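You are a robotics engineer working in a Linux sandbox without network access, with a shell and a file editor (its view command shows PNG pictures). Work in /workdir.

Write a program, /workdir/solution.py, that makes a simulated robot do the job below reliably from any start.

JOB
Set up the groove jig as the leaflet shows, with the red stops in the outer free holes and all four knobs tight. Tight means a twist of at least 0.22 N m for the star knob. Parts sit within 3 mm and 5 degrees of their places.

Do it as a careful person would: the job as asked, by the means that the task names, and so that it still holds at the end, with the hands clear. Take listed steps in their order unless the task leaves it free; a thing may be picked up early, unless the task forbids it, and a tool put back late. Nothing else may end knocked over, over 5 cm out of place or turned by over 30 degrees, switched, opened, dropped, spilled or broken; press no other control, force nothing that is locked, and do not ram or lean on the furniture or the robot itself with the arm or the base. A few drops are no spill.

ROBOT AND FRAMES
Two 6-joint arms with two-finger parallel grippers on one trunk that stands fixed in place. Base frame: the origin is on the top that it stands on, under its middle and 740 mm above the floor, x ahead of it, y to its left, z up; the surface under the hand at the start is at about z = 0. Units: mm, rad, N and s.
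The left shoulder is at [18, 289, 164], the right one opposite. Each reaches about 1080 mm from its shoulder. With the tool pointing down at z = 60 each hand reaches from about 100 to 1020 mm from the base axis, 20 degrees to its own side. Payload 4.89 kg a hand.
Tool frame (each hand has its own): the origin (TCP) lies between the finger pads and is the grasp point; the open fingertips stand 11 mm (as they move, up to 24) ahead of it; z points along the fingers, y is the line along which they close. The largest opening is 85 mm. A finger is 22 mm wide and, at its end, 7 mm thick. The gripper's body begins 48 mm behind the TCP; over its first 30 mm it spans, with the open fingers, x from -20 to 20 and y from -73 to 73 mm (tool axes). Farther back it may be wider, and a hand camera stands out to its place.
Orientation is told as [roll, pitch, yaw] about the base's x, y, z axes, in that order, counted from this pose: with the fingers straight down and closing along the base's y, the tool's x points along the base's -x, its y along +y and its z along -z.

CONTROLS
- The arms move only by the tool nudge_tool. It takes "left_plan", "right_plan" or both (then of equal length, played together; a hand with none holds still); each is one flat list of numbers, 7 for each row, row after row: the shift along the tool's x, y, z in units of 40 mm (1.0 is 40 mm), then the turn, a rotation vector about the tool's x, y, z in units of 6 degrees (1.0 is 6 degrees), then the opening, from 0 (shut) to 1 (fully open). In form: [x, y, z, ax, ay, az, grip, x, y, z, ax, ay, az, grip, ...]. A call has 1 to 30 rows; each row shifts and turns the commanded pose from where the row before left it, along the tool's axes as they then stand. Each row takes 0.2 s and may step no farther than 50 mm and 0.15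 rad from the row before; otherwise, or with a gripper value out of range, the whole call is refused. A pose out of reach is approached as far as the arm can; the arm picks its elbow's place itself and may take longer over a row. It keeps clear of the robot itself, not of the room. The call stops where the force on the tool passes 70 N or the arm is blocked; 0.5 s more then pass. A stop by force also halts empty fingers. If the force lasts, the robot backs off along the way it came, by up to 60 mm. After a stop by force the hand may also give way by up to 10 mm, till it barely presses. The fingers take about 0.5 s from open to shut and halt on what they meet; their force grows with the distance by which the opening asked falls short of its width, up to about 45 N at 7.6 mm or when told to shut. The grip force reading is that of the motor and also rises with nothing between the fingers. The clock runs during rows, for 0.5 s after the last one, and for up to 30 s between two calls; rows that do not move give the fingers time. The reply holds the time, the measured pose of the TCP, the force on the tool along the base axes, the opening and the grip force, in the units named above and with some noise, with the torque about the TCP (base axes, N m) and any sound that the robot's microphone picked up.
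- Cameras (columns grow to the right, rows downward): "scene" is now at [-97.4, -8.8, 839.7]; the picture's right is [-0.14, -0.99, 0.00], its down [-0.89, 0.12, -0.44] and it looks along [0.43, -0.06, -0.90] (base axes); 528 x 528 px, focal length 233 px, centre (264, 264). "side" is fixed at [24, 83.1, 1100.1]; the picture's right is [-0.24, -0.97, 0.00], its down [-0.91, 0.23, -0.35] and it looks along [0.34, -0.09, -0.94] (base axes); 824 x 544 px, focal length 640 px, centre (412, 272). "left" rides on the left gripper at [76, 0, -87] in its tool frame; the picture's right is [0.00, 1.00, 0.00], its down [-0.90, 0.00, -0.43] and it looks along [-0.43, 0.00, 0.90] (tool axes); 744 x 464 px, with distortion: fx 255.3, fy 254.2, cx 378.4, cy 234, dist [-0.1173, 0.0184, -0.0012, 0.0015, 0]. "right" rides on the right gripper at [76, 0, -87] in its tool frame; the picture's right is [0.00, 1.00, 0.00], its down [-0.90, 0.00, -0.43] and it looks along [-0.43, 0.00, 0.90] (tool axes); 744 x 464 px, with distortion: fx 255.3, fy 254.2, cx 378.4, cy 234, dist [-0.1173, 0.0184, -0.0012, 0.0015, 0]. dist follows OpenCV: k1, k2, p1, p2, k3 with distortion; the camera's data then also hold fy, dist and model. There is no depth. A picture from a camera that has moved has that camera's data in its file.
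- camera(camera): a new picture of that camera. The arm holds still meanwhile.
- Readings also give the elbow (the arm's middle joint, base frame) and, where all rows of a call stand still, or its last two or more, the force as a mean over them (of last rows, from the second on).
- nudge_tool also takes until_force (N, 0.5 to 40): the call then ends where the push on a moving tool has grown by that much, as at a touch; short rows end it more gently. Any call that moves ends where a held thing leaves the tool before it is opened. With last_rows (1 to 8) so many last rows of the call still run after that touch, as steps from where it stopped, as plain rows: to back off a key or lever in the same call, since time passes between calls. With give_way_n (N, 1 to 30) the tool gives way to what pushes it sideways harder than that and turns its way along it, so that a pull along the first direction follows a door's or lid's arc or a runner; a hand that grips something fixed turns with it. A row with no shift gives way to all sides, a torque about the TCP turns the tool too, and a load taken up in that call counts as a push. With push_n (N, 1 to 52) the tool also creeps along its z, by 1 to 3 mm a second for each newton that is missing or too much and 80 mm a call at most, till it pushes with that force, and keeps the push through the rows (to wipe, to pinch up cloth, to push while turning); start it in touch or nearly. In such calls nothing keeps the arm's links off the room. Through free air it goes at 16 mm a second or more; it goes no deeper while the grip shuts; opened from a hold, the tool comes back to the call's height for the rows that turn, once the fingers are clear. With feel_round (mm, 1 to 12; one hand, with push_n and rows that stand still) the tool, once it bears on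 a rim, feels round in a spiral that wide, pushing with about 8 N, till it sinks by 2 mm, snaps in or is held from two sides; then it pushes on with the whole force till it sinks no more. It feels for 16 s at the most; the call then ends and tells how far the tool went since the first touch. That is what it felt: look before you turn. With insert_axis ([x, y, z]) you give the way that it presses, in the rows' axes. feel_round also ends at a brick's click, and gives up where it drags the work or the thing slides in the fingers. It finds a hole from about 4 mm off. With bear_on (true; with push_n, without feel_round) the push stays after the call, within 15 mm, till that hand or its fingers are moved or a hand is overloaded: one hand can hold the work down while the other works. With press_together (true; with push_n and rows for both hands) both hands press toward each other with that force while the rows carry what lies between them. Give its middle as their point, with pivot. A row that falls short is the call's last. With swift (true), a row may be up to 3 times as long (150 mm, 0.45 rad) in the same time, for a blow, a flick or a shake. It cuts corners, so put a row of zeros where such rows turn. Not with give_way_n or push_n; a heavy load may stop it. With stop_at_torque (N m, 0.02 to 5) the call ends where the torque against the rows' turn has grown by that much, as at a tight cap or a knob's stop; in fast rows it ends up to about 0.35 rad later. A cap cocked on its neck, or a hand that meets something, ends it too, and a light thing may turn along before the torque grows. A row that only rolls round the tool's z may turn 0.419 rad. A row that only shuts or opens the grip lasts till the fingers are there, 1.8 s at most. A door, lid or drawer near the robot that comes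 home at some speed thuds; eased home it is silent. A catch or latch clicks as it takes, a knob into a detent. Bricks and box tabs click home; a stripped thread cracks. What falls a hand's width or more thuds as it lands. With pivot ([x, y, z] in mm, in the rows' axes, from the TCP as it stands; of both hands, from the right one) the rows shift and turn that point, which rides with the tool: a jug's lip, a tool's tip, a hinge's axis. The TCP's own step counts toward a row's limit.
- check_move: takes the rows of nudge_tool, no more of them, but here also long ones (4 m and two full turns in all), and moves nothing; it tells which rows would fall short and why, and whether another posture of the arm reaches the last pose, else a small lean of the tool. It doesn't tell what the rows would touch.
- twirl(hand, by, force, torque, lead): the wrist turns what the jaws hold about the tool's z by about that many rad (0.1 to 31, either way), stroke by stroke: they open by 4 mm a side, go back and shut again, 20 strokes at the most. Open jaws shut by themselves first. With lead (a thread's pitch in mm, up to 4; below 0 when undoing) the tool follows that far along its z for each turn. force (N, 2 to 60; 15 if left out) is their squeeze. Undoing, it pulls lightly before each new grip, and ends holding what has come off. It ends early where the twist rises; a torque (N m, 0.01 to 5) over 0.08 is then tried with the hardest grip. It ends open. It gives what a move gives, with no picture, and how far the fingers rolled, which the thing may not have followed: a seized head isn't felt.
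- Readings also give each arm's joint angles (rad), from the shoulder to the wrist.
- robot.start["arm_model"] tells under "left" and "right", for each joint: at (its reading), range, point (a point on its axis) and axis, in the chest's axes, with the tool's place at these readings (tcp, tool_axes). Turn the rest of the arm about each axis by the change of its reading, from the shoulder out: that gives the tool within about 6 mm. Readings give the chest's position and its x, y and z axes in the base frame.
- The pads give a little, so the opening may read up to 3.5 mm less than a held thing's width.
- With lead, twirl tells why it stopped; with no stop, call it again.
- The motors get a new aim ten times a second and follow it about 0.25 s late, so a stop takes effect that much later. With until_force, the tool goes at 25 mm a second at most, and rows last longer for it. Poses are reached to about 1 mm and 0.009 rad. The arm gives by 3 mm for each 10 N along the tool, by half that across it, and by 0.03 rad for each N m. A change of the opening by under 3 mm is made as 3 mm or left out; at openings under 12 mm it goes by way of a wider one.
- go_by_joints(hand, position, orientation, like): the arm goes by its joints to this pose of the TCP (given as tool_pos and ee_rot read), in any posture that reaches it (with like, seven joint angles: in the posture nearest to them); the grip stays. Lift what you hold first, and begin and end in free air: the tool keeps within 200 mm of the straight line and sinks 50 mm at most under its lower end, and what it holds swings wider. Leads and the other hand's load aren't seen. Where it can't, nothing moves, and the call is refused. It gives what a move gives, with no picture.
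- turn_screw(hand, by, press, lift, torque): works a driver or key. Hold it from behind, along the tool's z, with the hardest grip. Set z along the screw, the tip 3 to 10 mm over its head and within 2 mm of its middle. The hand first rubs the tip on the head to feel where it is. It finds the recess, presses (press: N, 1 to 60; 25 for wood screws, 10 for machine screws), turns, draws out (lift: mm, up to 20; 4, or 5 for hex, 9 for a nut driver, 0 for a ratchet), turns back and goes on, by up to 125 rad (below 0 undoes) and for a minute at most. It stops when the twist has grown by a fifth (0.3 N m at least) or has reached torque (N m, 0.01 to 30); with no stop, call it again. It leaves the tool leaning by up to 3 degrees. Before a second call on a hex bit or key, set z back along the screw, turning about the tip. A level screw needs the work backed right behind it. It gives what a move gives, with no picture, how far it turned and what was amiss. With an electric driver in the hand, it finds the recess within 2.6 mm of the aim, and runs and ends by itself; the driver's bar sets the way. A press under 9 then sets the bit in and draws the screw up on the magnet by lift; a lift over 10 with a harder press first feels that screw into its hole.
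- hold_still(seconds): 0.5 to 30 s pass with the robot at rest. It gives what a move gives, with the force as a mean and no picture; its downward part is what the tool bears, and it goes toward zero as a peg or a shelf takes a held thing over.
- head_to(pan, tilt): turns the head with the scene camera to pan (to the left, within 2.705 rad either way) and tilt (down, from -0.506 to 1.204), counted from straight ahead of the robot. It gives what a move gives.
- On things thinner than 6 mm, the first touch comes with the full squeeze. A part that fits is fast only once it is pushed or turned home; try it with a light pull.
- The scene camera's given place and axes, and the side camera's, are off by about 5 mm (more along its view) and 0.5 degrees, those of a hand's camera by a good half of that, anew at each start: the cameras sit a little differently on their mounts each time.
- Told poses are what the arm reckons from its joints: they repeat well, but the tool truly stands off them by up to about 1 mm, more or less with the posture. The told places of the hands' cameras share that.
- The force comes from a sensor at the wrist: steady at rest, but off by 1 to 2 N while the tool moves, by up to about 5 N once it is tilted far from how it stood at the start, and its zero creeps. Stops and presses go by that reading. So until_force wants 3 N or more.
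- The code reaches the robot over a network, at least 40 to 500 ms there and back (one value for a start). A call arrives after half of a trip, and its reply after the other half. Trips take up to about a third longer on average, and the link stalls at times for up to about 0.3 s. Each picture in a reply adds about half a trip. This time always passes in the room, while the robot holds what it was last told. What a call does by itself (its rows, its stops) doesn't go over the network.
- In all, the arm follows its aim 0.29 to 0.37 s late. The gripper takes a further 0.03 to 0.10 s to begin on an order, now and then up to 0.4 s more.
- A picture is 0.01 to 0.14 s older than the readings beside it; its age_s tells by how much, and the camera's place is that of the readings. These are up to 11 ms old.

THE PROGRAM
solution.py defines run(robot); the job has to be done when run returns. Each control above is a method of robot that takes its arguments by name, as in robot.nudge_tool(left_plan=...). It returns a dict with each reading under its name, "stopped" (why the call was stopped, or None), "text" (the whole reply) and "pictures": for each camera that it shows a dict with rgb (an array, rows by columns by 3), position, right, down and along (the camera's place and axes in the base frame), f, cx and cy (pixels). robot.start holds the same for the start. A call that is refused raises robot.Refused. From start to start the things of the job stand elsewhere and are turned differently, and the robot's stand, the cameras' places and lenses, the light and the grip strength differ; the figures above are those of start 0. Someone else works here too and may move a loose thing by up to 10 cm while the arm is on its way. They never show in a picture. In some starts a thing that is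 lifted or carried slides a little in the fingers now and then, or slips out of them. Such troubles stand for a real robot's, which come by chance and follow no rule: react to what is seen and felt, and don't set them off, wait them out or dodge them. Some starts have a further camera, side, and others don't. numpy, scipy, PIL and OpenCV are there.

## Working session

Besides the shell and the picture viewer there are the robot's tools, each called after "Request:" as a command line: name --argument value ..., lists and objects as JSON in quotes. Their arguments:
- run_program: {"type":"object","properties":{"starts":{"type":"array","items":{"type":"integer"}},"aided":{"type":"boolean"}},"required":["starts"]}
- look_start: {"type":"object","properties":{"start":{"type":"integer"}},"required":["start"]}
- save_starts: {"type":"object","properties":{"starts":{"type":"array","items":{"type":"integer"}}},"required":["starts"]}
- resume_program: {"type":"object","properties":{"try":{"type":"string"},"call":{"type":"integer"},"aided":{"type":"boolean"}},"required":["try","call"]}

Start 0 reads:
time_s: 0.0
left_tool_pos: [547.1, 124.5, 295.3]
left_ee_rot: [0.0, 0.0, 0.002]
left_wrist_force: [0.0, 0.0, 0.0]
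left_wrist_torque: [0.0, 0.0, 0.0]
left_opening: 85.3
left_grip_force: 0.0
left_joint angles: [0.309, 0.154, 0.0, 1.538, 1.689, 1.571, 0.309]
left_elbow: [119.0, 393.9, 584.0]
right_tool_pos: [552.6, -397.4, 323.0]
right_ee_rot: [0.0, 0.002, 0.002]
right_wrist_force: [0.0, 0.0, 0.0]
right_wrist_torque: [0.0, 0.0, 0.0]
right_opening: 85.3
right_grip_force: 0.1
right_joint angles: [-0.229, -0.038, 0.0, 1.67, 1.628, 1.573, -0.23]
right_elbow: [46.0, -409.2, 589.0]
chest position: [-0.1, 0.1, 164.0]
chest axes: [[1.0, 0.0004, 0.0], [-0.0004, 1.0, 0.0], [0.0, 0.0, 1.0]]
head pan, tilt: [-0.138, 1.121]
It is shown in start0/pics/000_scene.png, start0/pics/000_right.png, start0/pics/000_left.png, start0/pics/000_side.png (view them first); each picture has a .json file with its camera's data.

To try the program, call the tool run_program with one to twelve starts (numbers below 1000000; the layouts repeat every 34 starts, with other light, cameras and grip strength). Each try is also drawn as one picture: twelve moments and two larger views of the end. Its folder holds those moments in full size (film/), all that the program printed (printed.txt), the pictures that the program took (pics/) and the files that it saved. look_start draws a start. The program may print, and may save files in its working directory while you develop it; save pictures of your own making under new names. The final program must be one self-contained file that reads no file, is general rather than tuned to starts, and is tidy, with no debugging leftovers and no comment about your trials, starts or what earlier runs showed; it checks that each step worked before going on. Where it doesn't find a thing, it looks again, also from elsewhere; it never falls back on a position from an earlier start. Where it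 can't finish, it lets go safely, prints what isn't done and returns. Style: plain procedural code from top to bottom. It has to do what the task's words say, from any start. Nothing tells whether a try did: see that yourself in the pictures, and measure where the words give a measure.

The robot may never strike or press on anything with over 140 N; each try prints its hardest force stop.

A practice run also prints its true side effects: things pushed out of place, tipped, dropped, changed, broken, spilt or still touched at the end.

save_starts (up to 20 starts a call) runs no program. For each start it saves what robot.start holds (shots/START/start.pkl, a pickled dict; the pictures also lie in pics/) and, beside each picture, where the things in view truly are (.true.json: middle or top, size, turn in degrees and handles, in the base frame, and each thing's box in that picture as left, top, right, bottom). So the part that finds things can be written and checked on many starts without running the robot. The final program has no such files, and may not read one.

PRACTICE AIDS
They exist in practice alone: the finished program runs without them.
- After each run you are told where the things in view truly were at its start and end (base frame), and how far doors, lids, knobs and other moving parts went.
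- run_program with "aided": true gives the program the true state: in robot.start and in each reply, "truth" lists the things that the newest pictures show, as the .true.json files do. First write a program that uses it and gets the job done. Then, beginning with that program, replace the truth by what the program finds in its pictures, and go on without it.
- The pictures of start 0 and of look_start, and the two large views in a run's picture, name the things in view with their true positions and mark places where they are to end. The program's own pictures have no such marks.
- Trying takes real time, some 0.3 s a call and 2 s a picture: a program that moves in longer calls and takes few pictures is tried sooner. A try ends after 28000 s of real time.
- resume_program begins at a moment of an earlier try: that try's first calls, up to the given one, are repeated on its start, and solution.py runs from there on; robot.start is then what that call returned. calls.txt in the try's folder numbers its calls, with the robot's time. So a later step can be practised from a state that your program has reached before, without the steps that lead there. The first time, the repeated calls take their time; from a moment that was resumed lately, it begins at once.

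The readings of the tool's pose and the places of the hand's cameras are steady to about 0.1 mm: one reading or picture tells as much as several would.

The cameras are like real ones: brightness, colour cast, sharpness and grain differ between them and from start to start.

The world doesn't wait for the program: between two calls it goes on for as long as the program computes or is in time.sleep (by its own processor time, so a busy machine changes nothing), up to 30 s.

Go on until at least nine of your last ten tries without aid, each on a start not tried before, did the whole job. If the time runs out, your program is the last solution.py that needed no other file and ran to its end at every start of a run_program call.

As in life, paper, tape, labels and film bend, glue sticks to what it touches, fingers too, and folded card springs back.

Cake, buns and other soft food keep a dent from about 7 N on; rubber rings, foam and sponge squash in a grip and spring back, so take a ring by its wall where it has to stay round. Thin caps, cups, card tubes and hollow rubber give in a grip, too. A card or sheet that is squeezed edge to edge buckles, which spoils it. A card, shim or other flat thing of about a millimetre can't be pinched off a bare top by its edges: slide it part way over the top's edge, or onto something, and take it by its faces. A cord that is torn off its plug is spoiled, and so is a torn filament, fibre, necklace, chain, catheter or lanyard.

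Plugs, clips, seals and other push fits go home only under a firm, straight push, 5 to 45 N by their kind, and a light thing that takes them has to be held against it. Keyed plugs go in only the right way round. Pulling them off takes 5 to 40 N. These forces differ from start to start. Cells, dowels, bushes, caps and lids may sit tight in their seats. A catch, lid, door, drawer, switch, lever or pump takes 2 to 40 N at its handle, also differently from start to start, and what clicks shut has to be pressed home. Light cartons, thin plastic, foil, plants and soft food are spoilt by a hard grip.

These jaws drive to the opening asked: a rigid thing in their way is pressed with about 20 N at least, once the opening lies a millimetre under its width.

```bash
cd /workdir; ls -laR . | head -50; for f in start0/pics/*.json; do echo $f; cat $f; echo; done; nproc; free -g; python3 -c "import cv2,scipy,numpy,sys;print(cv2.__version__,scipy.__version__,numpy.__version__,sys.version)"
```

```text
.:
total 16
drwxr-xr-x  4 agent agent 4096 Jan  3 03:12 .
drwxr-xr-x 22 root  root  4096 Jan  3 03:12 ..
drwxr-xr-x  2 agent agent 4096 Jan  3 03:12 pics
drwxr-xr-x  3 agent agent 4096 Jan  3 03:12 start0

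./pics:
total 8
drwxr-xr-x 2 agent agent 4096 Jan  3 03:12 .
drwxr-xr-x 4 agent agent 4096 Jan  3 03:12 ..

./start0:
total 12
drwxr-xr-x 3 agent agent 4096 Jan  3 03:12 .
drwxr-xr-x 4 agent agent 4096 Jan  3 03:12 ..
drwxr-xr-x 2 agent agent 4096 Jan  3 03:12 pics

./start0/pics:
total 1768
drwxr-xr-x 2 agent agent   4096 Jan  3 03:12 .
drwxr-xr-x 3 agent agent   4096 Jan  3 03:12 ..
-rw-r--r-- 1 agent agent    273 Jan  1  1970 000_left.json
-rw-r--r-- 1 agent agent 389946 Jan  1  1970 000_left.png
-rw-r--r-- 1 agent agent    273 Jan  1  1970 000_right.json
-rw-r--r-- 1 agent agent 390841 Jan  1  1970 000_right.png
-rw-r--r-- 1 agent agent    193 Jan  1  1970 000_scene.json
-rw-r--r-- 1 agent agent 328814 Jan  1  1970 000_scene.png
-rw-r--r-- 1 agent agent    195 Jan  1  1970 000_side.json
-rw-r--r-- 1 agent agent 665893 Jan  1  1970 000_side.png
start0/pics/000_left.json
{"position": [471.3, 122.5, 382.2], "right": [-0.0006, 1.0, -0.0018], "down": [0.9024, 0.0014, 0.4309], "along": [0.4309, -0.0014, -0.9024], "f": 255.3, "cx": 378.4, "cy": 234.0, "fy": 254.2, "dist": [-0.1173, 0.0184, -0.0012, 0.0015, 0], "model": "radial", "age_s": 0.054}
start0/pics/000_right.json
{"position": [477.1, -397.0, 408.6], "right": [-0.0011, 1.0, -0.0024], "down": [0.9033, 0.002, 0.4289], "along": [0.4289, -0.0017, -0.9033], "f": 255.3, "cx": 378.4, "cy": 234.0, "fy": 254.2, "dist": [-0.1173, 0.0184, -0.0012, 0.0015, 0], "model": "radial", "age_s": 0.043}
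start0/pics/000_scene.json
{"position": [-97.4, -8.8, 839.7], "right": [-0.1377, -0.9905, 0.0], "down": [-0.8915, 0.1239, -0.4358], "along": [0.4316, -0.06, -0.9001], "f": 232.8, "cx": 264.0, "cy": 264.0, "age_s": 0.046}
start0/pics/000_side.json
{"position": [24.0, 83.1, 1100.1], "right": [-0.2434, -0.9699, 0.0], "down": [-0.9077, 0.2278, -0.3524], "along": [0.3418, -0.0858, -0.9359], "f": 640.0, "cx": 412.0, "cy": 272.0, "age_s": 0.071}
2
               total        used        free      shared  buff/cache   available
Mem:               3           0           3           0           0           3
Swap:              0           0           0
4.12.0 1.16.1 2.3.5 3.13.15 (main, Aug  5 2026, 12:25:43) [GCC 15.3.0]
```

View /workdir/start0/pics/000_scene.png

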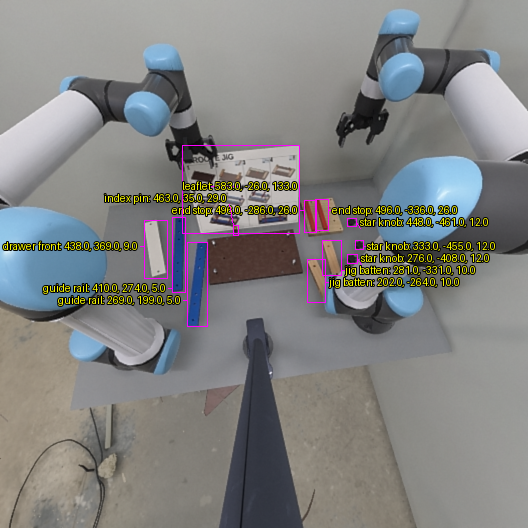

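View /workdir/start0/pics/000_right.png

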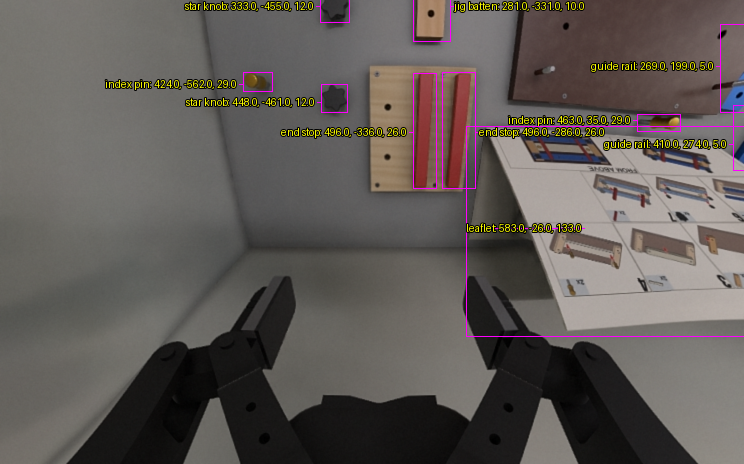

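View /workdir/start0/pics/000_left.png

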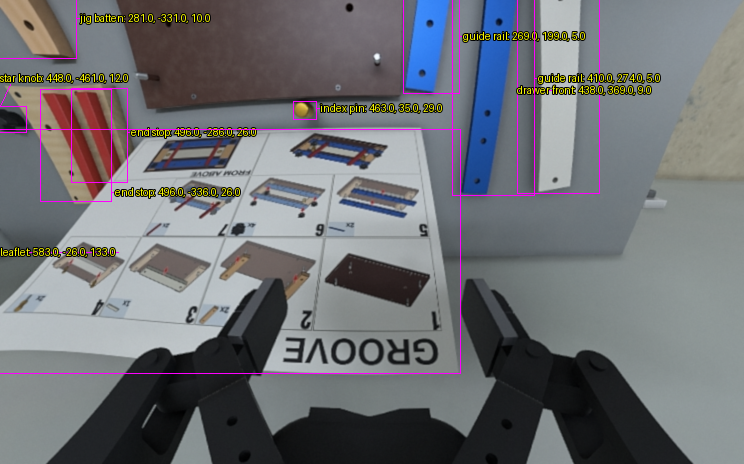

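View /workdir/start0/pics/000_side.png

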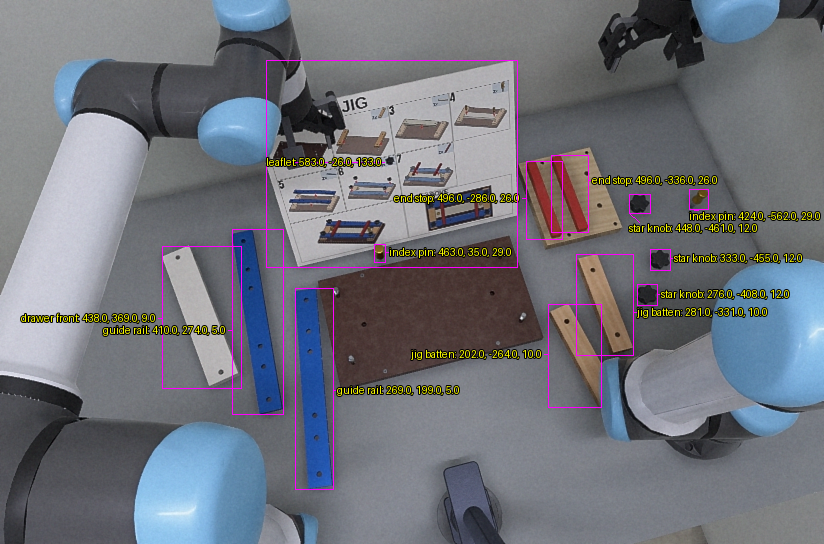

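Request:
save_starts --starts '[0,1,2,3,4,5,6,7,8,9,10,11,12,13,14,15,16,17,18,19]'

```text
shots/0: start.pkl, pics/000_scene.true.json, pics/000_right.true.json, pics/000_left.true.json, pics/000_side.true.json
shots/1: start.pkl, pics/000_scene.true.json, pics/000_right.true.json, pics/000_left.true.json, pics/000_side.true.json
shots/2: start.pkl, pics/000_scene.true.json, pics/000_right.true.json, pics/000_left.true.json, pics/000_side.true.json
shots/3: start.pkl, pics/000_scene.true.json, pics/000_right.true.json, pics/000_left.true.json, pics/000_side.true.json
shots/4: start.pkl, pics/000_scene.true.json, pics/000_right.true.json, pics/000_left.true.json, pics/000_side.true.json
shots/5: start.pkl, pics/000_scene.true.json, pics/000_right.true.json, pics/000_left.true.json, pics/000_side.true.json
shots/6: start.pkl, pics/000_scene.true.json, pics/000_right.true.json, pics/000_left.true.json, pics/000_side.true.json
shots/7: start.pkl, pics/000_scene.true.json, pics/000_right.true.json, pics/000_left.true.json, pics/000_side.true.json
shots/8: start.pkl, pics/000_scene.true.json, pics/000_right.true.json, pics/000_left.true.json, pics/000_side.true.json
shots/9: start.pkl, pics/000_scene.true.json, pics/000_right.true.json, pics/000_left.true.json, pics/000_side.true.json
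shots/10: start.pkl, pics/000_scene.true.json, pics/000_right.true.json, pics/000_left.true.json, pics/000_side.true.json
shots/11: start.pkl, pics/000_scene.true.json, pics/000_right.true.json, pics/000_left.true.json, pics/000_side.true.json
shots/12: start.pkl, pics/000_scene.true.json, pics/000_right.true.json, pics/000_left.true.json, pics/000_side.true.json
shots/13: start.pkl, pics/000_scene.true.json, pics/000_right.true.json, pics/000_left.true.json, pics/000_side.true.json
shots/14: start.pkl, pics/000_scene.true.json, pics/000_right.true.json, pics/000_left.true.json, pics/000_side.true.json
shots/15: start.pkl, pics/000_scene.true.json, pics/000_right.true.json, pics/000_left.true.json, pics/000_side.true.json
shots/16: start.pkl, pics/000_scene.true.json, pics/000_right.true.json, pics/000_left.true.json, pics/000_side.true.json
shots/17: start.pkl, pics/000_scene.true.json, pics/000_right.true.json, pics/000_left.true.json, pics/000_side.true.json
shots/18: start.pkl, pics/000_scene.true.json, pics/000_right.true.json, pics/000_left.true.json, pics/000_side.true.json
shots/19: start.pkl, pics/000_scene.true.json, pics/000_right.true.json, pics/000_left.true.json, pics/000_side.true.json
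```

Request:
look_start --start 1

```text
time_s: 0.0
left_tool_pos: [467.6, 83.2, 340.8]
left_ee_rot: [-0.002, 0.002, 0.0]
left_wrist_force: [0.0, 0.0, 0.0]
left_wrist_torque: [0.0, 0.0, 0.0]
left_opening: 85.1
left_grip_force: 0.1
left_joint angles: [0.435, 0.045, 0.0, 1.539, 1.585, 1.569, 0.435]
left_elbow: [74.9, 405.8, 588.8]
right_tool_pos: [290.3, -601.5, 272.3]
right_ee_rot: [0.0, 0.0, 0.0]
right_wrist_force: [0.0, 0.0, 0.0]
right_wrist_torque: [0.0, 0.0, 0.0]
right_opening: 85.1
right_grip_force: 0.0
right_joint angles: [-1.143, -0.576, 0.0, 2.162, 1.588, 1.571, -1.143]
right_elbow: [-29.9, -206.9, 521.0]
chest position: [0.1, 0.1, 163.9]
chest axes: [[1.0, 0.0004, 0.0], [-0.0004, 1.0, 0.0], [0.0, 0.0, 1.0]]
head pan, tilt: [-0.117, 1.063]
pictures: runs/002_start1/pics/000_scene.png, runs/002_start1/pics/000_right.png, runs/002_start1/pics/000_left.png, runs/002_start1/pics/000_side.png
```

```bash
cd /workdir; ls -R shots/0 runs; python3 -c "
import json
for c in ['scene','side','left','right']:
    print(c); d=json.load(open(f'shots/0/pics/000_{c}.true.json'))
    if isinstance(d,list):
        for t in d: print(t)
    else: print(d)
import pickle
s=pickle.load(open('shots/0/start.pkl','rb'))
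for k,v in s.items():
    if k!='pictures': print(k,v)
print({k:(v if k!='rgb' else v.shape) for k,v in s['pictures']['left'].items()})
"
```

```text
runs:
002_start1

runs/002_start1:
pics

runs/002_start1/pics:
000_left.json
000_left.png
000_right.json
000_right.png
000_scene.json
000_scene.png
000_side.json
000_side.png

shots/0:
pics
start.pkl

shots/0/pics:
000_left.json
000_left.png
000_left.true.json
000_right.json
000_right.png
000_right.true.json
000_scene.json
000_scene.png
000_scene.true.json
000_side.json
000_side.png
000_side.true.json
scene
{'time_s': 0.0, 'things': [{'name': 'drawer front', 'centre': [438.0, 369.0, 9.0], 'size': [262.0, 52.0, 18.0], 'yaw': -169.0, 'tilt': 0, 'foot_top_z': [0.0, 18.0], 'box': [144, 220, 167, 278]}, {'name': 'jig batten', 'centre': [202.0, -264.0, 10.0], 'size': [36.0, 180.0, 19.0], 'yaw': -81.0, 'tilt': 0, 'foot_top_z': [0.0, 19.0], 'box': [307, 259, 325, 302]}, {'name': 'guide rail', 'centre': [269.0, 199.0, 5.0], 'size': [340.0, 38.0, 10.0], 'yaw': -7.0, 'tilt': 0, 'foot_top_z': [0.0, 10.0], 'box': [187, 242, 207, 326]}, {'name': 'end stop', 'centre': [496.0, -286.0, 26.0], 'size': [18.0, 156.0, 25.0], 'yaw': -90.0, 'tilt': 0, 'foot_top_z': [13.0, 38.0], 'box': [304, 200, 316, 232]}, {'name': 'index pin', 'centre': [463.0, 35.0, 29.0], 'size': [18.0, 18.0, 58.0], 'yaw': -97.0, 'tilt': 0, 'foot_top_z': [0.0, 58.0], 'box': [233, 225, 238, 235]}, {'name': 'jig batten', 'centre': [281.0, -331.0, 10.0], 'size': [36.0, 180.0, 19.0], 'yaw': -90.0, 'tilt': 0, 'foot_top_z': [0.0, 19.0], 'box': [322, 240, 341, 275]}, {'name': 'guide rail', 'centre': [410.0, 274.0, 5.0], 'size': [340.0, 38.0, 10.0], 'yaw': -1.0, 'tilt': 0, 'foot_top_z': [0.0, 10.0], 'box': [172, 217, 185, 292]}, {'name': 'end stop', 'centre': [496.0, -336.0, 26.0],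 'size': [18.0, 156.0, 25.0], 'yaw': -90.0, 'tilt': 0, 'foot_top_z': [13.0, 38.0], 'box': [315, 199, 328, 230]}, {'name': 'index pin', 'centre': [424.0, -562.0, 29.0], 'size': [18.0, 18.0, 58.0], 'yaw': -120.0, 'tilt': 0, 'foot_top_z': [0.0, 58.0]}, {'name': 'star knob', 'centre': [448.0, -461.0, 12.0], 'size': [36.0, 33.0, 24.0], 'yaw': 70.0, 'tilt': 0, 'foot_top_z': [0.0, 24.0], 'box': [347, 218, 356, 226]}, {'name': 'star knob', 'centre': [333.0, -455.0, 12.0], 'size': [36.0, 33.0, 24.0], 'yaw': 162.0, 'tilt': 0, 'foot_top_z': [0.0, 24.0], 'box': [355, 240, 363, 249]}, {'name': 'star knob', 'centre': [276.0, -408.0, 12.0], 'size': [36.0, 33.0, 24.0], 'yaw': -87.0, 'tilt': 0, 'foot_top_z': [0.0, 24.0], 'box': [347, 254, 357, 263]}, {'name': 'leaflet', 'centre': [583.0, -26.0, 133.0], 'size': [420.0, 193.0, 265.0], 'yaw': -90.0, 'tilt': 0, 'foot_top_z': [0.0, 265.0], 'box': [182, 145, 299, 233]}]}
side
{'time_s': 0.0, 'things': [{'name': 'drawer front', 'centre': [438.0, 369.0, 9.0], 'size': [262.0, 52.0, 18.0], 'yaw': -169.0, 'tilt': 0, 'foot_top_z': [0.0, 18.0], 'box': [162, 246, 241, 388]}, {'name': 'jig batten', 'centre': [202.0, -264.0, 10.0], 'size': [36.0, 180.0, 19.0], 'yaw': -81.0, 'tilt': 0, 'foot_top_z': [0.0, 19.0], 'box': [548, 304, 601, 407]}, {'name': 'guide rail', 'centre': [269.0, 199.0, 5.0], 'size': [340.0, 38.0, 10.0], 'yaw': -7.0, 'tilt': 0, 'foot_top_z': [0.0, 10.0], 'box': [295, 288, 333, 489]}, {'name': 'end stop', 'centre': [496.0, -286.0, 26.0], 'size': [18.0, 156.0, 25.0], 'yaw': -90.0, 'tilt': 0, 'foot_top_z': [13.0, 38.0], 'box': [526, 161, 562, 239]}, {'name': 'index pin', 'centre': [463.0, 35.0, 29.0], 'size': [18.0, 18.0, 58.0], 'yaw': -97.0, 'tilt': 0, 'foot_top_z': [0.0, 58.0], 'box': [374, 244, 385, 262]}, {'name': 'jig batten', 'centre':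 [281.0, -331.0, 10.0], 'size': [36.0, 180.0, 19.0], 'yaw': -90.0, 'tilt': 0, 'foot_top_z': [0.0, 19.0], 'box': [576, 254, 633, 355]}, {'name': 'guide rail', 'centre': [410.0, 274.0, 5.0], 'size': [340.0, 38.0, 10.0], 'yaw': -1.0, 'tilt': 0, 'foot_top_z': [0.0, 10.0], 'box': [232, 229, 283, 414]}, {'name': 'end stop', 'centre': [496.0, -336.0, 26.0], 'size': [18.0, 156.0, 25.0], 'yaw': -90.0, 'tilt': 0, 'foot_top_z': [13.0, 38.0], 'box': [551, 155, 588, 232]}, {'name': 'index pin', 'centre': [424.0, -562.0, 29.0], 'size': [18.0, 18.0, 58.0], 'yaw': -120.0, 'tilt': 0, 'foot_top_z': [0.0, 58.0], 'box': [689, 189, 708, 209]}, {'name': 'star knob', 'centre': [448.0, -461.0, 12.0], 'size': [36.0, 33.0, 24.0], 'yaw': 70.0, 'tilt': 0, 'foot_top_z': [0.0, 24.0], 'box': [629, 194, 650, 213]}, {'name': 'star knob', 'centre': [333.0, -455.0, 12.0], 'size': [36.0, 33.0, 24.0], 'yaw': 162.0, 'tilt': 0, 'foot_top_z': [0.0, 24.0], 'box': [650, 249, 670, 270]}, {'name': 'star knob', 'centre': [276.0, -408.0, 12.0], 'size': [36.0, 33.0, 24.0], 'yaw': -87.0, 'tilt': 0, 'foot_top_z': [0.0, 24.0], 'box': [637, 284, 657, 305]}, {'name': 'leaflet', 'centre': [583.0, -26.0, 133.0], 'size': [420.0, 193.0, 265.0], 'yaw': -90.0, 'tilt': 0, 'foot_top_z': [0.0, 265.0], 'box': [266, 60, 517, 267]}]}
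left
{'time_s': 0.0, 'things': [{'name': 'drawer front', 'centre': [438.0, 369.0, 9.0], 'size': [262.0, 52.0, 18.0], 'yaw': -169.0, 'tilt': 0, 'foot_top_z': [0.0, 18.0], 'box': [517, -17, 599, 193]}, {'name': 'jig batten', 'centre': [202.0, -264.0, 10.0], 'size': [36.0, 180.0, 19.0], 'yaw': -81.0, 'tilt': 0, 'foot_top_z': [0.0, 19.0]}, {'name': 'guide rail', 'centre': [269.0, 199.0, 5.0], 'size': [340.0, 38.0, 10.0], 'yaw': -7.0, 'tilt': 0, 'foot_top_z': [0.0, 10.0], 'box': [403, -23, 459, 93]}, {'name': 'end stop', 'centre': [496.0, -286.0, 26.0], 'size': [18.0, 156.0, 25.0], 'yaw': -90.0, 'tilt': 0, 'foot_top_z': [13.0, 38.0], 'box': [71, 88, 127, 182]}, {'name': 'index pin', 'centre': [463.0, 35.0, 29.0], 'size': [18.0, 18.0, 58.0], 'yaw': -97.0, 'tilt': 0, 'foot_top_z': [0.0, 58.0], 'box': [293, 101, 316, 119]}, {'name': 'jig batten', 'centre': [281.0, -331.0, 10.0], 'size': [36.0, 180.0, 19.0], 'yaw': -90.0, 'tilt': 0, 'foot_top_z': [0.0, 19.0], 'box': [-18, -16, 76, 58]}, {'name': 'guide rail', 'centre': [410.0, 274.0, 5.0], 'size': [340.0, 38.0, 10.0], 'yaw': -1.0, 'tilt': 0, 'foot_top_z': [0.0, 10.0], 'box': [452, -22, 534, 195]}, {'name': 'end stop', 'centre': [496.0, -336.0, 26.0], 'size': [18.0, 156.0, 25.0], 'yaw': -90.0, 'tilt': 0, 'foot_top_z': [13.0, 38.0], 'box': [40, 89, 111, 201]}, {'name': 'index pin', 'centre': [424.0, -562.0, 29.0], 'size': [18.0, 18.0, 58.0], 'yaw': -120.0, 'tilt': 0, 'foot_top_z': [0.0, 58.0]}, {'name': 'star knob', 'centre': [448.0, -461.0, 12.0], 'size': [36.0, 33.0, 24.0], 'yaw': 70.0, 'tilt': 0, 'foot_top_z': [0.0, 24.0], 'box': [-6, 106, 26, 132]}, {'name': 'star knob', 'centre': [333.0, -455.0, 12.0], 'size': [36.0, 33.0, 24.0], 'yaw': 162.0, 'tilt': 0, 'foot_top_z': [0.0, 24.0]}, {'name': 'star knob', 'centre': [276.0, -408.0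, 12.0], 'size': [36.0, 33.0, 24.0], 'yaw': -87.0, 'tilt': 0, 'foot_top_z': [0.0, 24.0]}, {'name': 'leaflet', 'centre': [583.0, -26.0, 133.0], 'size': [420.0, 193.0, 265.0], 'yaw': -90.0, 'tilt': 0, 'foot_top_z': [0.0, 265.0], 'box': [-4, 129, 460, 373]}]}
right
{'time_s': 0.0, 'things': [{'name': 'drawer front', 'centre': [438.0, 369.0, 9.0], 'size': [262.0, 52.0, 18.0], 'yaw': -169.0, 'tilt': 0, 'foot_top_z': [0.0, 18.0]}, {'name': 'jig batten', 'centre': [202.0, -264.0, 10.0], 'size': [36.0, 180.0, 19.0], 'yaw': -81.0, 'tilt': 0, 'foot_top_z': [0.0, 19.0]}, {'name': 'guide rail', 'centre': [269.0, 199.0, 5.0], 'size': [340.0, 38.0, 10.0], 'yaw': -7.0, 'tilt': 0, 'foot_top_z': [0.0, 10.0], 'box': [720, 24, 781, 112]}, {'name': 'end stop', 'centre': [496.0, -286.0, 26.0], 'size': [18.0, 156.0, 25.0], 'yaw': -90.0, 'tilt': 0, 'foot_top_z': [13.0, 38.0], 'box': [442, 72, 475, 188]}, {'name': 'index pin', 'centre': [463.0, 35.0, 29.0], 'size': [18.0, 18.0, 58.0], 'yaw': -97.0, 'tilt': 0, 'foot_top_z': [0.0, 58.0], 'box': [637, 114, 680, 131]}, {'name': 'jig batten', 'centre': [281.0, -331.0, 10.0], 'size': [36.0, 180.0, 19.0], 'yaw': -90.0, 'tilt': 0, 'foot_top_z': [0.0, 19.0], 'box': [413, -23, 450, 41]}, {'name': 'guide rail', 'centre': [410.0, 274.0, 5.0], 'size': [340.0, 38.0, 10.0], 'yaw': -1.0, 'tilt': 0, 'foot_top_z': [0.0, 10.0], 'box': [733, 105, 771, 170]}, {'name': 'end stop', 'centre': [496.0, -336.0, 26.0], 'size': [18.0, 156.0, 25.0], 'yaw': -90.0, 'tilt': 0, 'foot_top_z': [13.0, 38.0], 'box': [413, 73, 436, 188]}, {'name': 'index pin', 'centre': [424.0, -562.0, 29.0], 'size': [18.0, 18.0, 58.0], 'yaw': -120.0, 'tilt': 0, 'foot_top_z': [0.0, 58.0], 'box': [243, 72, 272, 91]}, {'name': 'star knob', 'centre': [448.0, -461.0, 12.0], 'size': [36.0, 33.0, 24.0], 'yaw':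 70.0, 'tilt': 0, 'foot_top_z': [0.0, 24.0], 'box': [321, 84, 347, 112]}, {'name': 'star knob', 'centre': [333.0, -455.0, 12.0], 'size': [36.0, 33.0, 24.0], 'yaw': 162.0, 'tilt': 0, 'foot_top_z': [0.0, 24.0], 'box': [320, -11, 349, 22]}, {'name': 'star knob', 'centre': [276.0, -408.0, 12.0], 'size': [36.0, 33.0, 24.0], 'yaw': -87.0, 'tilt': 0, 'foot_top_z': [0.0, 24.0]}, {'name': 'leaflet', 'centre': [583.0, -26.0, 133.0], 'size': [420.0, 193.0, 265.0], 'yaw': -90.0, 'tilt': 0, 'foot_top_z': [0.0, 265.0], 'box': [466, 126, 769, 336]}]}
stopped None
text time_s: 0.0
left_tool_pos: [547.1, 124.5, 295.3]
left_ee_rot: [0.0, 0.0, 0.002]
left_wrist_force: [0.0, 0.0, 0.0]
left_wrist_torque: [0.0, 0.0, 0.0]
left_opening: 85.3
left_grip_force: 0.0
left_joint angles: [0.309, 0.154, 0.0, 1.538, 1.689, 1.571, 0.309]
left_elbow: [119.0, 393.9, 584.0]
right_tool_pos: [552.6, -397.4, 323.0]
right_ee_rot: [0.0, 0.002, 0.002]
right_wrist_force: [0.0, 0.0, 0.0]
right_wrist_torque: [0.0, 0.0, 0.0]
right_opening: 85.3
right_grip_force: 0.1
right_joint angles: [-0.229, -0.038, 0.0, 1.67, 1.628, 1.573, -0.23]
right_elbow: [46.0, -409.2, 589.0]
chest position: [-0.1, 0.1, 164.0]
chest axes: [[1.0, 0.0004, 0.0], [-0.0004, 1.0, 0.0], [0.0, 0.0, 1.0]]
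head pan, tilt: [-0.138, 1.121]
time_s 0.0
left_tool_pos [547.1, 124.5, 295.3]
left_ee_rot [0.0, 0.0, 0.002]
left_wrist_force [0.0, 0.0, 0.0]
left_wrist_torque [0.0, 0.0, 0.0]
left_opening 85.3
left_grip_force 0.0
left_joint angles [0.309, 0.154, 0.0, 1.538, 1.689, 1.571, 0.309]
left_elbow [119.0, 393.9, 584.0]
right_tool_pos [552.6, -397.4, 323.0]
right_ee_rot [0.0, 0.002, 0.002]
right_wrist_force [0.0, 0.0, 0.0]
right_wrist_torque [0.0, 0.0, 0.0]
right_opening 85.3
right_grip_force 0.1
right_joint angles [-0.229, -0.038, 0.0, 1.67, 1.628, 1.573, -0.23]
right_elbow [46.0, -409.2, 589.0]
chest position [-0.1, 0.1, 164.0]
chest axes [[1.0, 0.0004, 0.0], [-0.0004, 1.0, 0.0], [0.0, 0.0, 1.0]]
head pan, tilt [-0.138, 1.121]
arm_model {'left': {'at': [0.3084, 0.15289, 0.0, 1.53729, 1.69035, 1.57045, 0.30892], 'range': [[-2.96706, 2.96706], [-1.65806, 1.95477], [0.0, 0.0], [0.03491, 2.86234], [-1.15192, 4.76475], [-2.96706, 2.96706], [-3.05433, 3.05433]], 'point': [[60.0, 420.0, 0.0], [18.1, 288.5, 0.0], [18.1, 288.5, 0.0], [119.6, 393.7, 420.1], [490.4, 275.6, 373.4], [451.9, 154.5, 373.4], [547.2, 124.2, 273.4]], 'axis': [[0.0, 0.0, -1.0], [0.3035, 0.9528, 0.0], [0.0, 0.0, 0.0], [0.3035, 0.9528, 0.0], [-0.3035, -0.9528, 0.0], [0.9528, -0.3035, 0.0001], [0.0, 0.0003, 1.0]], 'slides': [False, False, False, False, False, False, False], 'tcp': [547.2, 124.1, 131.4], 'tool_axes': [[-1.0, -0.0005, 0.0], [-0.0005, 1.0, -0.0003], [0.0, -0.0003, -1.0]]}, 'right': {'at': [-0.22951, -0.03857, 0.0, 1.66958, 1.62909, 1.57202, -0.23038], 'range': [[-2.96706, 2.96706], [-1.65806, 1.95477], [0.0, 0.0], [0.03491, 2.86234], [-1.15192, 4.76475], [-2.96706, 2.96706], [-3.05433, 3.05433]], 'point': [[60.0, -420.0, 0.0], [91.4, -285.6, 0.0], [91.4, -285.6, 0.0], [45.6, -409.5, 424.7], [426.7, -498.5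, 401.1], [455.6, -374.8, 401.1], [552.7, -397.6, 301.0]], 'axis': [[0.0, 0.0, 1.0], [0.2274, 0.9738, 0.0], [0.0, 0.0, 0.0], [0.2274, 0.9738, 0.0], [-0.2274, -0.9738, 0.0], [-0.9738, 0.2274, 0.0019], [-0.0021, -0.0007, -1.0]], 'slides': [False, False, False, False, False, False, False], 'tcp': [552.4, -397.7, 158.9], 'tool_axes': [[-1.0, -0.0009, 0.0021], [-0.0009, 1.0, -0.0007], [-0.0021, -0.0007, -1.0]]}}
{'position': array([471.3, 122.5, 382.2]), 'right': array([-6.0e-04,  1.0e+00, -1.8e-03]), 'down': array([0.9024, 0.0014, 0.4309]), 'along': array([ 0.4309, -0.0014, -0.9024]), 'f': 255.3, 'cx': 378.4, 'cy': 234.0, 'fy': 254.2, 'dist': array([-0.1173,  0.0184, -0.0012,  0.0015,  0.    ]), 'model': 'radial', 'age_s': 0.054, 'rgb': (464, 744, 3)}
```

Request:
save_starts --starts '[20,21,22,23,24,25,26,27,28,29,30,31,32,33]'

```text
shots/20: start.pkl, pics/000_scene.true.json, pics/000_right.true.json, pics/000_left.true.json, pics/000_side.true.json
shots/21: start.pkl, pics/000_scene.true.json, pics/000_right.true.json, pics/000_left.true.json, pics/000_side.true.json
shots/22: start.pkl, pics/000_scene.true.json, pics/000_right.true.json, pics/000_left.true.json, pics/000_side.true.json
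shots/23: start.pkl, pics/000_scene.true.json, pics/000_right.true.json, pics/000_left.true.json, pics/000_side.true.json
shots/24: start.pkl, pics/000_scene.true.json, pics/000_right.true.json, pics/000_left.true.json, pics/000_side.true.json
shots/25: start.pkl, pics/000_scene.true.json, pics/000_right.true.json, pics/000_left.true.json, pics/000_side.true.json
shots/26: start.pkl, pics/000_scene.true.json, pics/000_right.true.json, pics/000_left.true.json, pics/000_side.true.json
shots/27: start.pkl, pics/000_scene.true.json, pics/000_right.true.json, pics/000_left.true.json, pics/000_side.true.json
shots/28: start.pkl, pics/000_scene.true.json, pics/000_right.true.json, pics/000_left.true.json, pics/000_side.true.json
shots/29: start.pkl, pics/000_scene.true.json, pics/000_right.true.json, pics/000_left.true.json, pics/000_side.true.json
shots/30: start.pkl, pics/000_scene.true.json, pics/000_right.true.json, pics/000_left.true.json, pics/000_side.true.json
shots/31: start.pkl, pics/000_scene.true.json, pics/000_right.true.json, pics/000_left.true.json, pics/000_side.true.json
shots/32: start.pkl, pics/000_scene.true.json, pics/000_right.true.json, pics/000_left.true.json, pics/000_side.true.json
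shots/33: start.pkl, pics/000_scene.true.json, pics/000_right.true.json, pics/000_left.true.json, pics/000_side.true.json
```

```bash
cd /workdir; cat > mont.py <<'E'
import pickle,cv2,numpy as np,sys
def load(i): return pickle.load(open(f'shots/{i}/start.pkl','rb'))
if __name__=='__main__':
    for g in range(0,34,9):
        ims=[]
        for i in range(g,min(g+9,34)):
            s=load(i); im=s['pictures']['side']['rgb'][:,:,::-1].copy()
            im=cv2.resize(im,(660,436),interpolation=cv2.INTER_AREA)
            cv2.putText(im,str(i),(5,25),0,1,(0,255,255),2); ims.append(im)
        while len(ims)<9: ims.append(np.zeros_like(ims[0]))
        cv2.imwrite(f'pics/m{g}.png',np.vstack([np.hstack(ims[k:k+3]) for k in (0,3,6)]))
E
python3 mont.py; python3 -c "
from mont import *
for i in range(34):
    s=load(i); print(i,list(s['pictures']),s['left_tool_pos'],s['right_tool_pos'],s['head pan, tilt'],s['pictures']['scene']['position'],s['pictures']['scene']['f'],s['pictures']['left']['f'],s['pictures']['left']['cx'],s['pictures']['left']['cy'],s['pictures']['left']['dist'][:2],s['chest position'])
"
```

```text
0 ['scene', 'right', 'left', 'side'] [547.1, 124.5, 295.3] [552.6, -397.4, 323.0] [-0.138, 1.121] [-97.4  -8.8 839.7] 232.8 255.3 378.4 234.0 [-0.1173  0.0184] [-0.1, 0.1, 164.0]
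1 ['scene', 'right', 'left', 'side'] [467.6, 83.2, 340.8] [290.3, -601.5, 272.3] [-0.117, 1.063] [-93.2  -8.  843.4] 206.7 255.3 378.4 234.0 [-0.1173  0.0184] [0.1, 0.1, 163.9]
2 ['scene', 'right', 'left', 'side'] [457.6, 324.8, 325.1] [532.1, -177.1, 326.0] [0.056, 1.103] [-95.6   3.7 840.8] 272.4 255.3 378.4 234.0 [-0.1173  0.0184] [0.1, 0.0, 164.2]
3 ['scene', 'right', 'left', 'side'] [519.5, 211.8, 331.1] [571.0, -267.9, 286.0] [0.14, 1.007] [-89.6   9.9 847.3] 207.4 255.3 378.4 234.0 [-0.1173  0.0184] [-0.0, 0.1, 163.8]
4 ['scene', 'right', 'left', 'side'] [553.5, 91.8, 315.3] [290.6, -610.4, 288.5] [-0.152, 1.052] [-92.8 -10.3 844.1] 198.7 255.3 378.4 234.0 [-0.1173  0.0184] [-0.1, 0.0, 164.1]
5 ['scene', 'right', 'left', 'side'] [532.8, 177.2, 360.5] [542.7, -305.9, 295.6] [0.145, 1.077] [-94.4   9.5 842.5] 215.4 255.3 378.4 234.0 [-0.1173  0.0184] [-0.0, 0.0, 164.1]
6 ['scene', 'right', 'left', 'side'] [522.8, 203.3, 264.4] [591.1, -400.0, 286.7] [0.037, 0.997] [-88.3   2.6 848. ] 198.5 255.3 378.4 234.0 [-0.1173  0.0184] [-0.1, -0.0, 164.0]
7 ['scene', 'right', 'left', 'side'] [516.9, 218.6, 329.5] [624.2, -340.2, 337.1] [0.094, 1.005] [-89.1   6.8 847.4] 196.8 255.3 378.4 234.0 [-0.1173  0.0184] [-0.1, -0.1, 163.9]
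8 ['scene', 'right', 'left', 'side'] [558.3, 53.3, 265.6] [292.4, -615.4, 266.4] [-0.094, 1.056] [-92.5  -6.4 843.9] 230.6 255.3 378.4 234.0 [-0.1173  0.0184] [-0.1, -0.0, 164.0]
9 ['scene', 'right', 'left', 'side'] [622.9, 239.4, 259.9] [580.0, -312.1, 361.8] [-0.049, 1.08] [-93.9  -3.3 842.2] 249.7 255.3 378.4 234.0 [-0.1173  0.0184] [-0.0, 0.1, 163.8]
10 ['scene', 'right', 'left', 'side'] [538.9, 156.7, 300.2] [539.6, -324.6, 364.9] [0.01, 1.136] [-9.790e+01  7.000e-01  8.388e+02] 210.7 255.3 378.4 234.0 [-0.1173  0.0184] [0.0, -0.1, 164.0]
11 ['scene', 'right', 'left', 'side'] [561.5, 227.9, 367.8] [582.1, -306.8, 344.8] [0.117, 1.012] [-89.7   8.2 846.9] 238.8 255.3 378.4 234.0 [-0.1173  0.0184] [0.0, 0.0, 164.0]
12 ['scene', 'right', 'left', 'side'] [543.7, 138.9, 359.8] [501.2, -252.4, 348.6] [0.07, 1.117] [-96.8   4.4 839.9] 253.7 255.3 378.4 234.0 [-0.1173  0.0184] [0.1, 0.0, 163.9]
13 ['scene', 'right', 'left', 'side'] [389.0, 4.5, 353.7] [476.1, -384.4, 300.8] [-0.192, 0.949] [-86.5 -14.2 851.5] 266.2 255.3 378.4 234.0 [-0.1173  0.0184] [0.0, 0.1, 163.9]
14 ['scene', 'right', 'left', 'side'] [468.0, 81.2, 356.0] [600.4, -348.3, 263.6] [-0.03, 0.981] [-87.2  -2.3 849.1] 224.1 255.3 378.4 234.0 [-0.1173  0.0184] [0.0, -0.1, 163.9]
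15 ['scene', 'right', 'left', 'side'] [498.7, 257.3, 262.8] [516.4, -220.4, 289.6] [0.04, 1.04] [-91.1   2.8 844.9] 236.5 255.3 378.4 234.0 [-0.1173  0.0184] [-0.1, 0.1, 164.0]
16 ['scene', 'right', 'left', 'side'] [549.9, 112.0, 332.0] [309.2, -570.7, 330.7] [-0.066, 1.108] [-96.1  -4.2 840.4] 205.6 255.3 378.4 234.0 [-0.1173  0.0184] [0.0, 0.1, 164.0]
17 ['scene', 'right', 'left', 'side'] [560.9, 12.6, 352.4] [146.6, -654.2, 277.5] [-0.365, 1.072] [-97.7 -23.9 842.9] 257.0 255.3 378.4 234.0 [-0.1173  0.0184] [-0.0, -0.0, 164.0]
18 ['scene', 'right', 'left', 'side'] [614.1, 198.6, 277.3] [524.0, -200.6, 304.5] [0.04, 1.07] [-93.3   2.6 842.9] 270.7 255.3 378.4 234.0 [-0.1173  0.0184] [-0.1, -0.1, 164.0]
19 ['scene', 'right', 'left', 'side'] [524.2, 200.3, 305.0] [530.8, -181.9, 340.5] [0.058, 1.026] [-90.3   4.  845.9] 249.4 255.3 378.4 234.0 [-0.1173  0.0184] [-0.0, -0.1, 164.1]
20 ['scene', 'right', 'left', 'side'] [639.6, 233.3, 267.3] [523.4, -201.4, 366.9] [0.152, 0.974] [-87.6  11.  849.7] 269.6 255.3 378.4 234.0 [-0.1173  0.0184] [0.1, -0.1, 164.0]
21 ['scene', 'right', 'left', 'side'] [518.3, 214.8, 297.8] [591.5, -358.1, 341.3] [0.061, 1.018] [-89.7   4.3 846.6] 214.3 255.3 378.4 234.0 [-0.1173  0.0184] [0.0, -0.0, 163.9]
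22 ['scene', 'right', 'left', 'side'] [591.0, 149.2, 272.7] [682.5, -381.3, 259.7] [0.03, 1.047] [-91.6   2.  844.5] 231.1 255.3 378.4 234.0 [-0.1173  0.0184] [0.1, 0.0, 163.9]
23 ['scene', 'right', 'left', 'side'] [521.1, 207.6, 354.5] [556.0, -267.2, 340.2] [0.021, 1.154] [-99.3   1.3 837.6] 240.3 255.3 378.4 234.0 [-0.1173  0.0184] [-0.2, 0.1, 163.9]
24 ['scene', 'right', 'left', 'side'] [536.2, 166.4, 329.8] [561.1, -309.8, 321.9] [0.045, 1.011] [-89.2   3.2 847.1] 213.2 255.3 378.4 234.0 [-0.1173  0.0184] [0.1, -0.1, 164.0]
25 ['scene', 'right', 'left', 'side'] [548.0, 120.6, 282.8] [564.5, -366.7, 301.2] [-0.037, 1.11] [-96.   -2.4 840.4] 246.1 255.3 378.4 234.0 [-0.1173  0.0184] [-0.2, -0.1, 164.1]
26 ['scene', 'right', 'left', 'side'] [474.8, 8.0, 274.7] [458.0, -456.6, 321.5] [-0.201, 1.0] [-89.9 -14.3 847.7] 204.8 255.3 378.4 234.0 [-0.1173  0.0184] [0.1, -0.1, 163.9]
27 ['scene', 'right', 'left', 'side'] [535.9, 165.9, 348.4] [556.1, -247.7, 358.1] [0.007, 1.143] [-9.850e+01  5.000e-01  8.382e+02] 240.8 255.3 378.4 234.0 [-0.1173  0.0184] [0.0, 0.0, 164.1]
28 ['scene', 'right', 'left', 'side'] [549.1, 114.0, 301.7] [513.1, -282.0, 271.4] [-0.15, 1.169] [-101.    -9.   836.3] 262.0 255.3 378.4 234.0 [-0.1173  0.0184] [0.0, 0.0, 164.0]
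29 ['scene', 'right', 'left', 'side'] [545.0, 132.9, 326.4] [507.8, -238.4, 283.9] [0.094, 1.059] [-92.7   6.4 843.7] 261.4 255.3 378.4 234.0 [-0.1173  0.0184] [-0.1, 0.0, 164.0]
30 ['scene', 'right', 'left', 'side'] [542.3, 144.6, 258.2] [516.3, -220.2, 342.5] [0.024, 0.965] [-86.2   1.7 850.2] 234.2 255.3 378.4 234.0 [-0.1173  0.0184] [-0.1, -0.1, 164.3]
31 ['scene', 'right', 'left', 'side'] [533.7, 339.7, 327.3] [527.2, -191.2, 342.3] [0.126, 1.178] [-101.6    7.3  836.2] 233.6 255.3 378.4 234.0 [-0.1173  0.0184] [0.0, -0.1, 164.1]
32 ['scene', 'right', 'left', 'side'] [558.5, 53.9, 362.6] [273.3, -600.0, 363.7] [-0.091, 1.112] [-96.3  -5.8 840.2] 258.6 255.3 378.4 234.0 [-0.1173  0.0184] [-0.2, 0.0, 163.8]
33 ['scene', 'right', 'left', 'side'] [560.8, 245.6, 342.2] [557.7, -232.3, 263.6] [0.068, 1.058] [-92.4   4.6 843.8] 215.8 255.3 378.4 234.0 [-0.1173  0.0184] [0.0, 0.0, 163.8]
```

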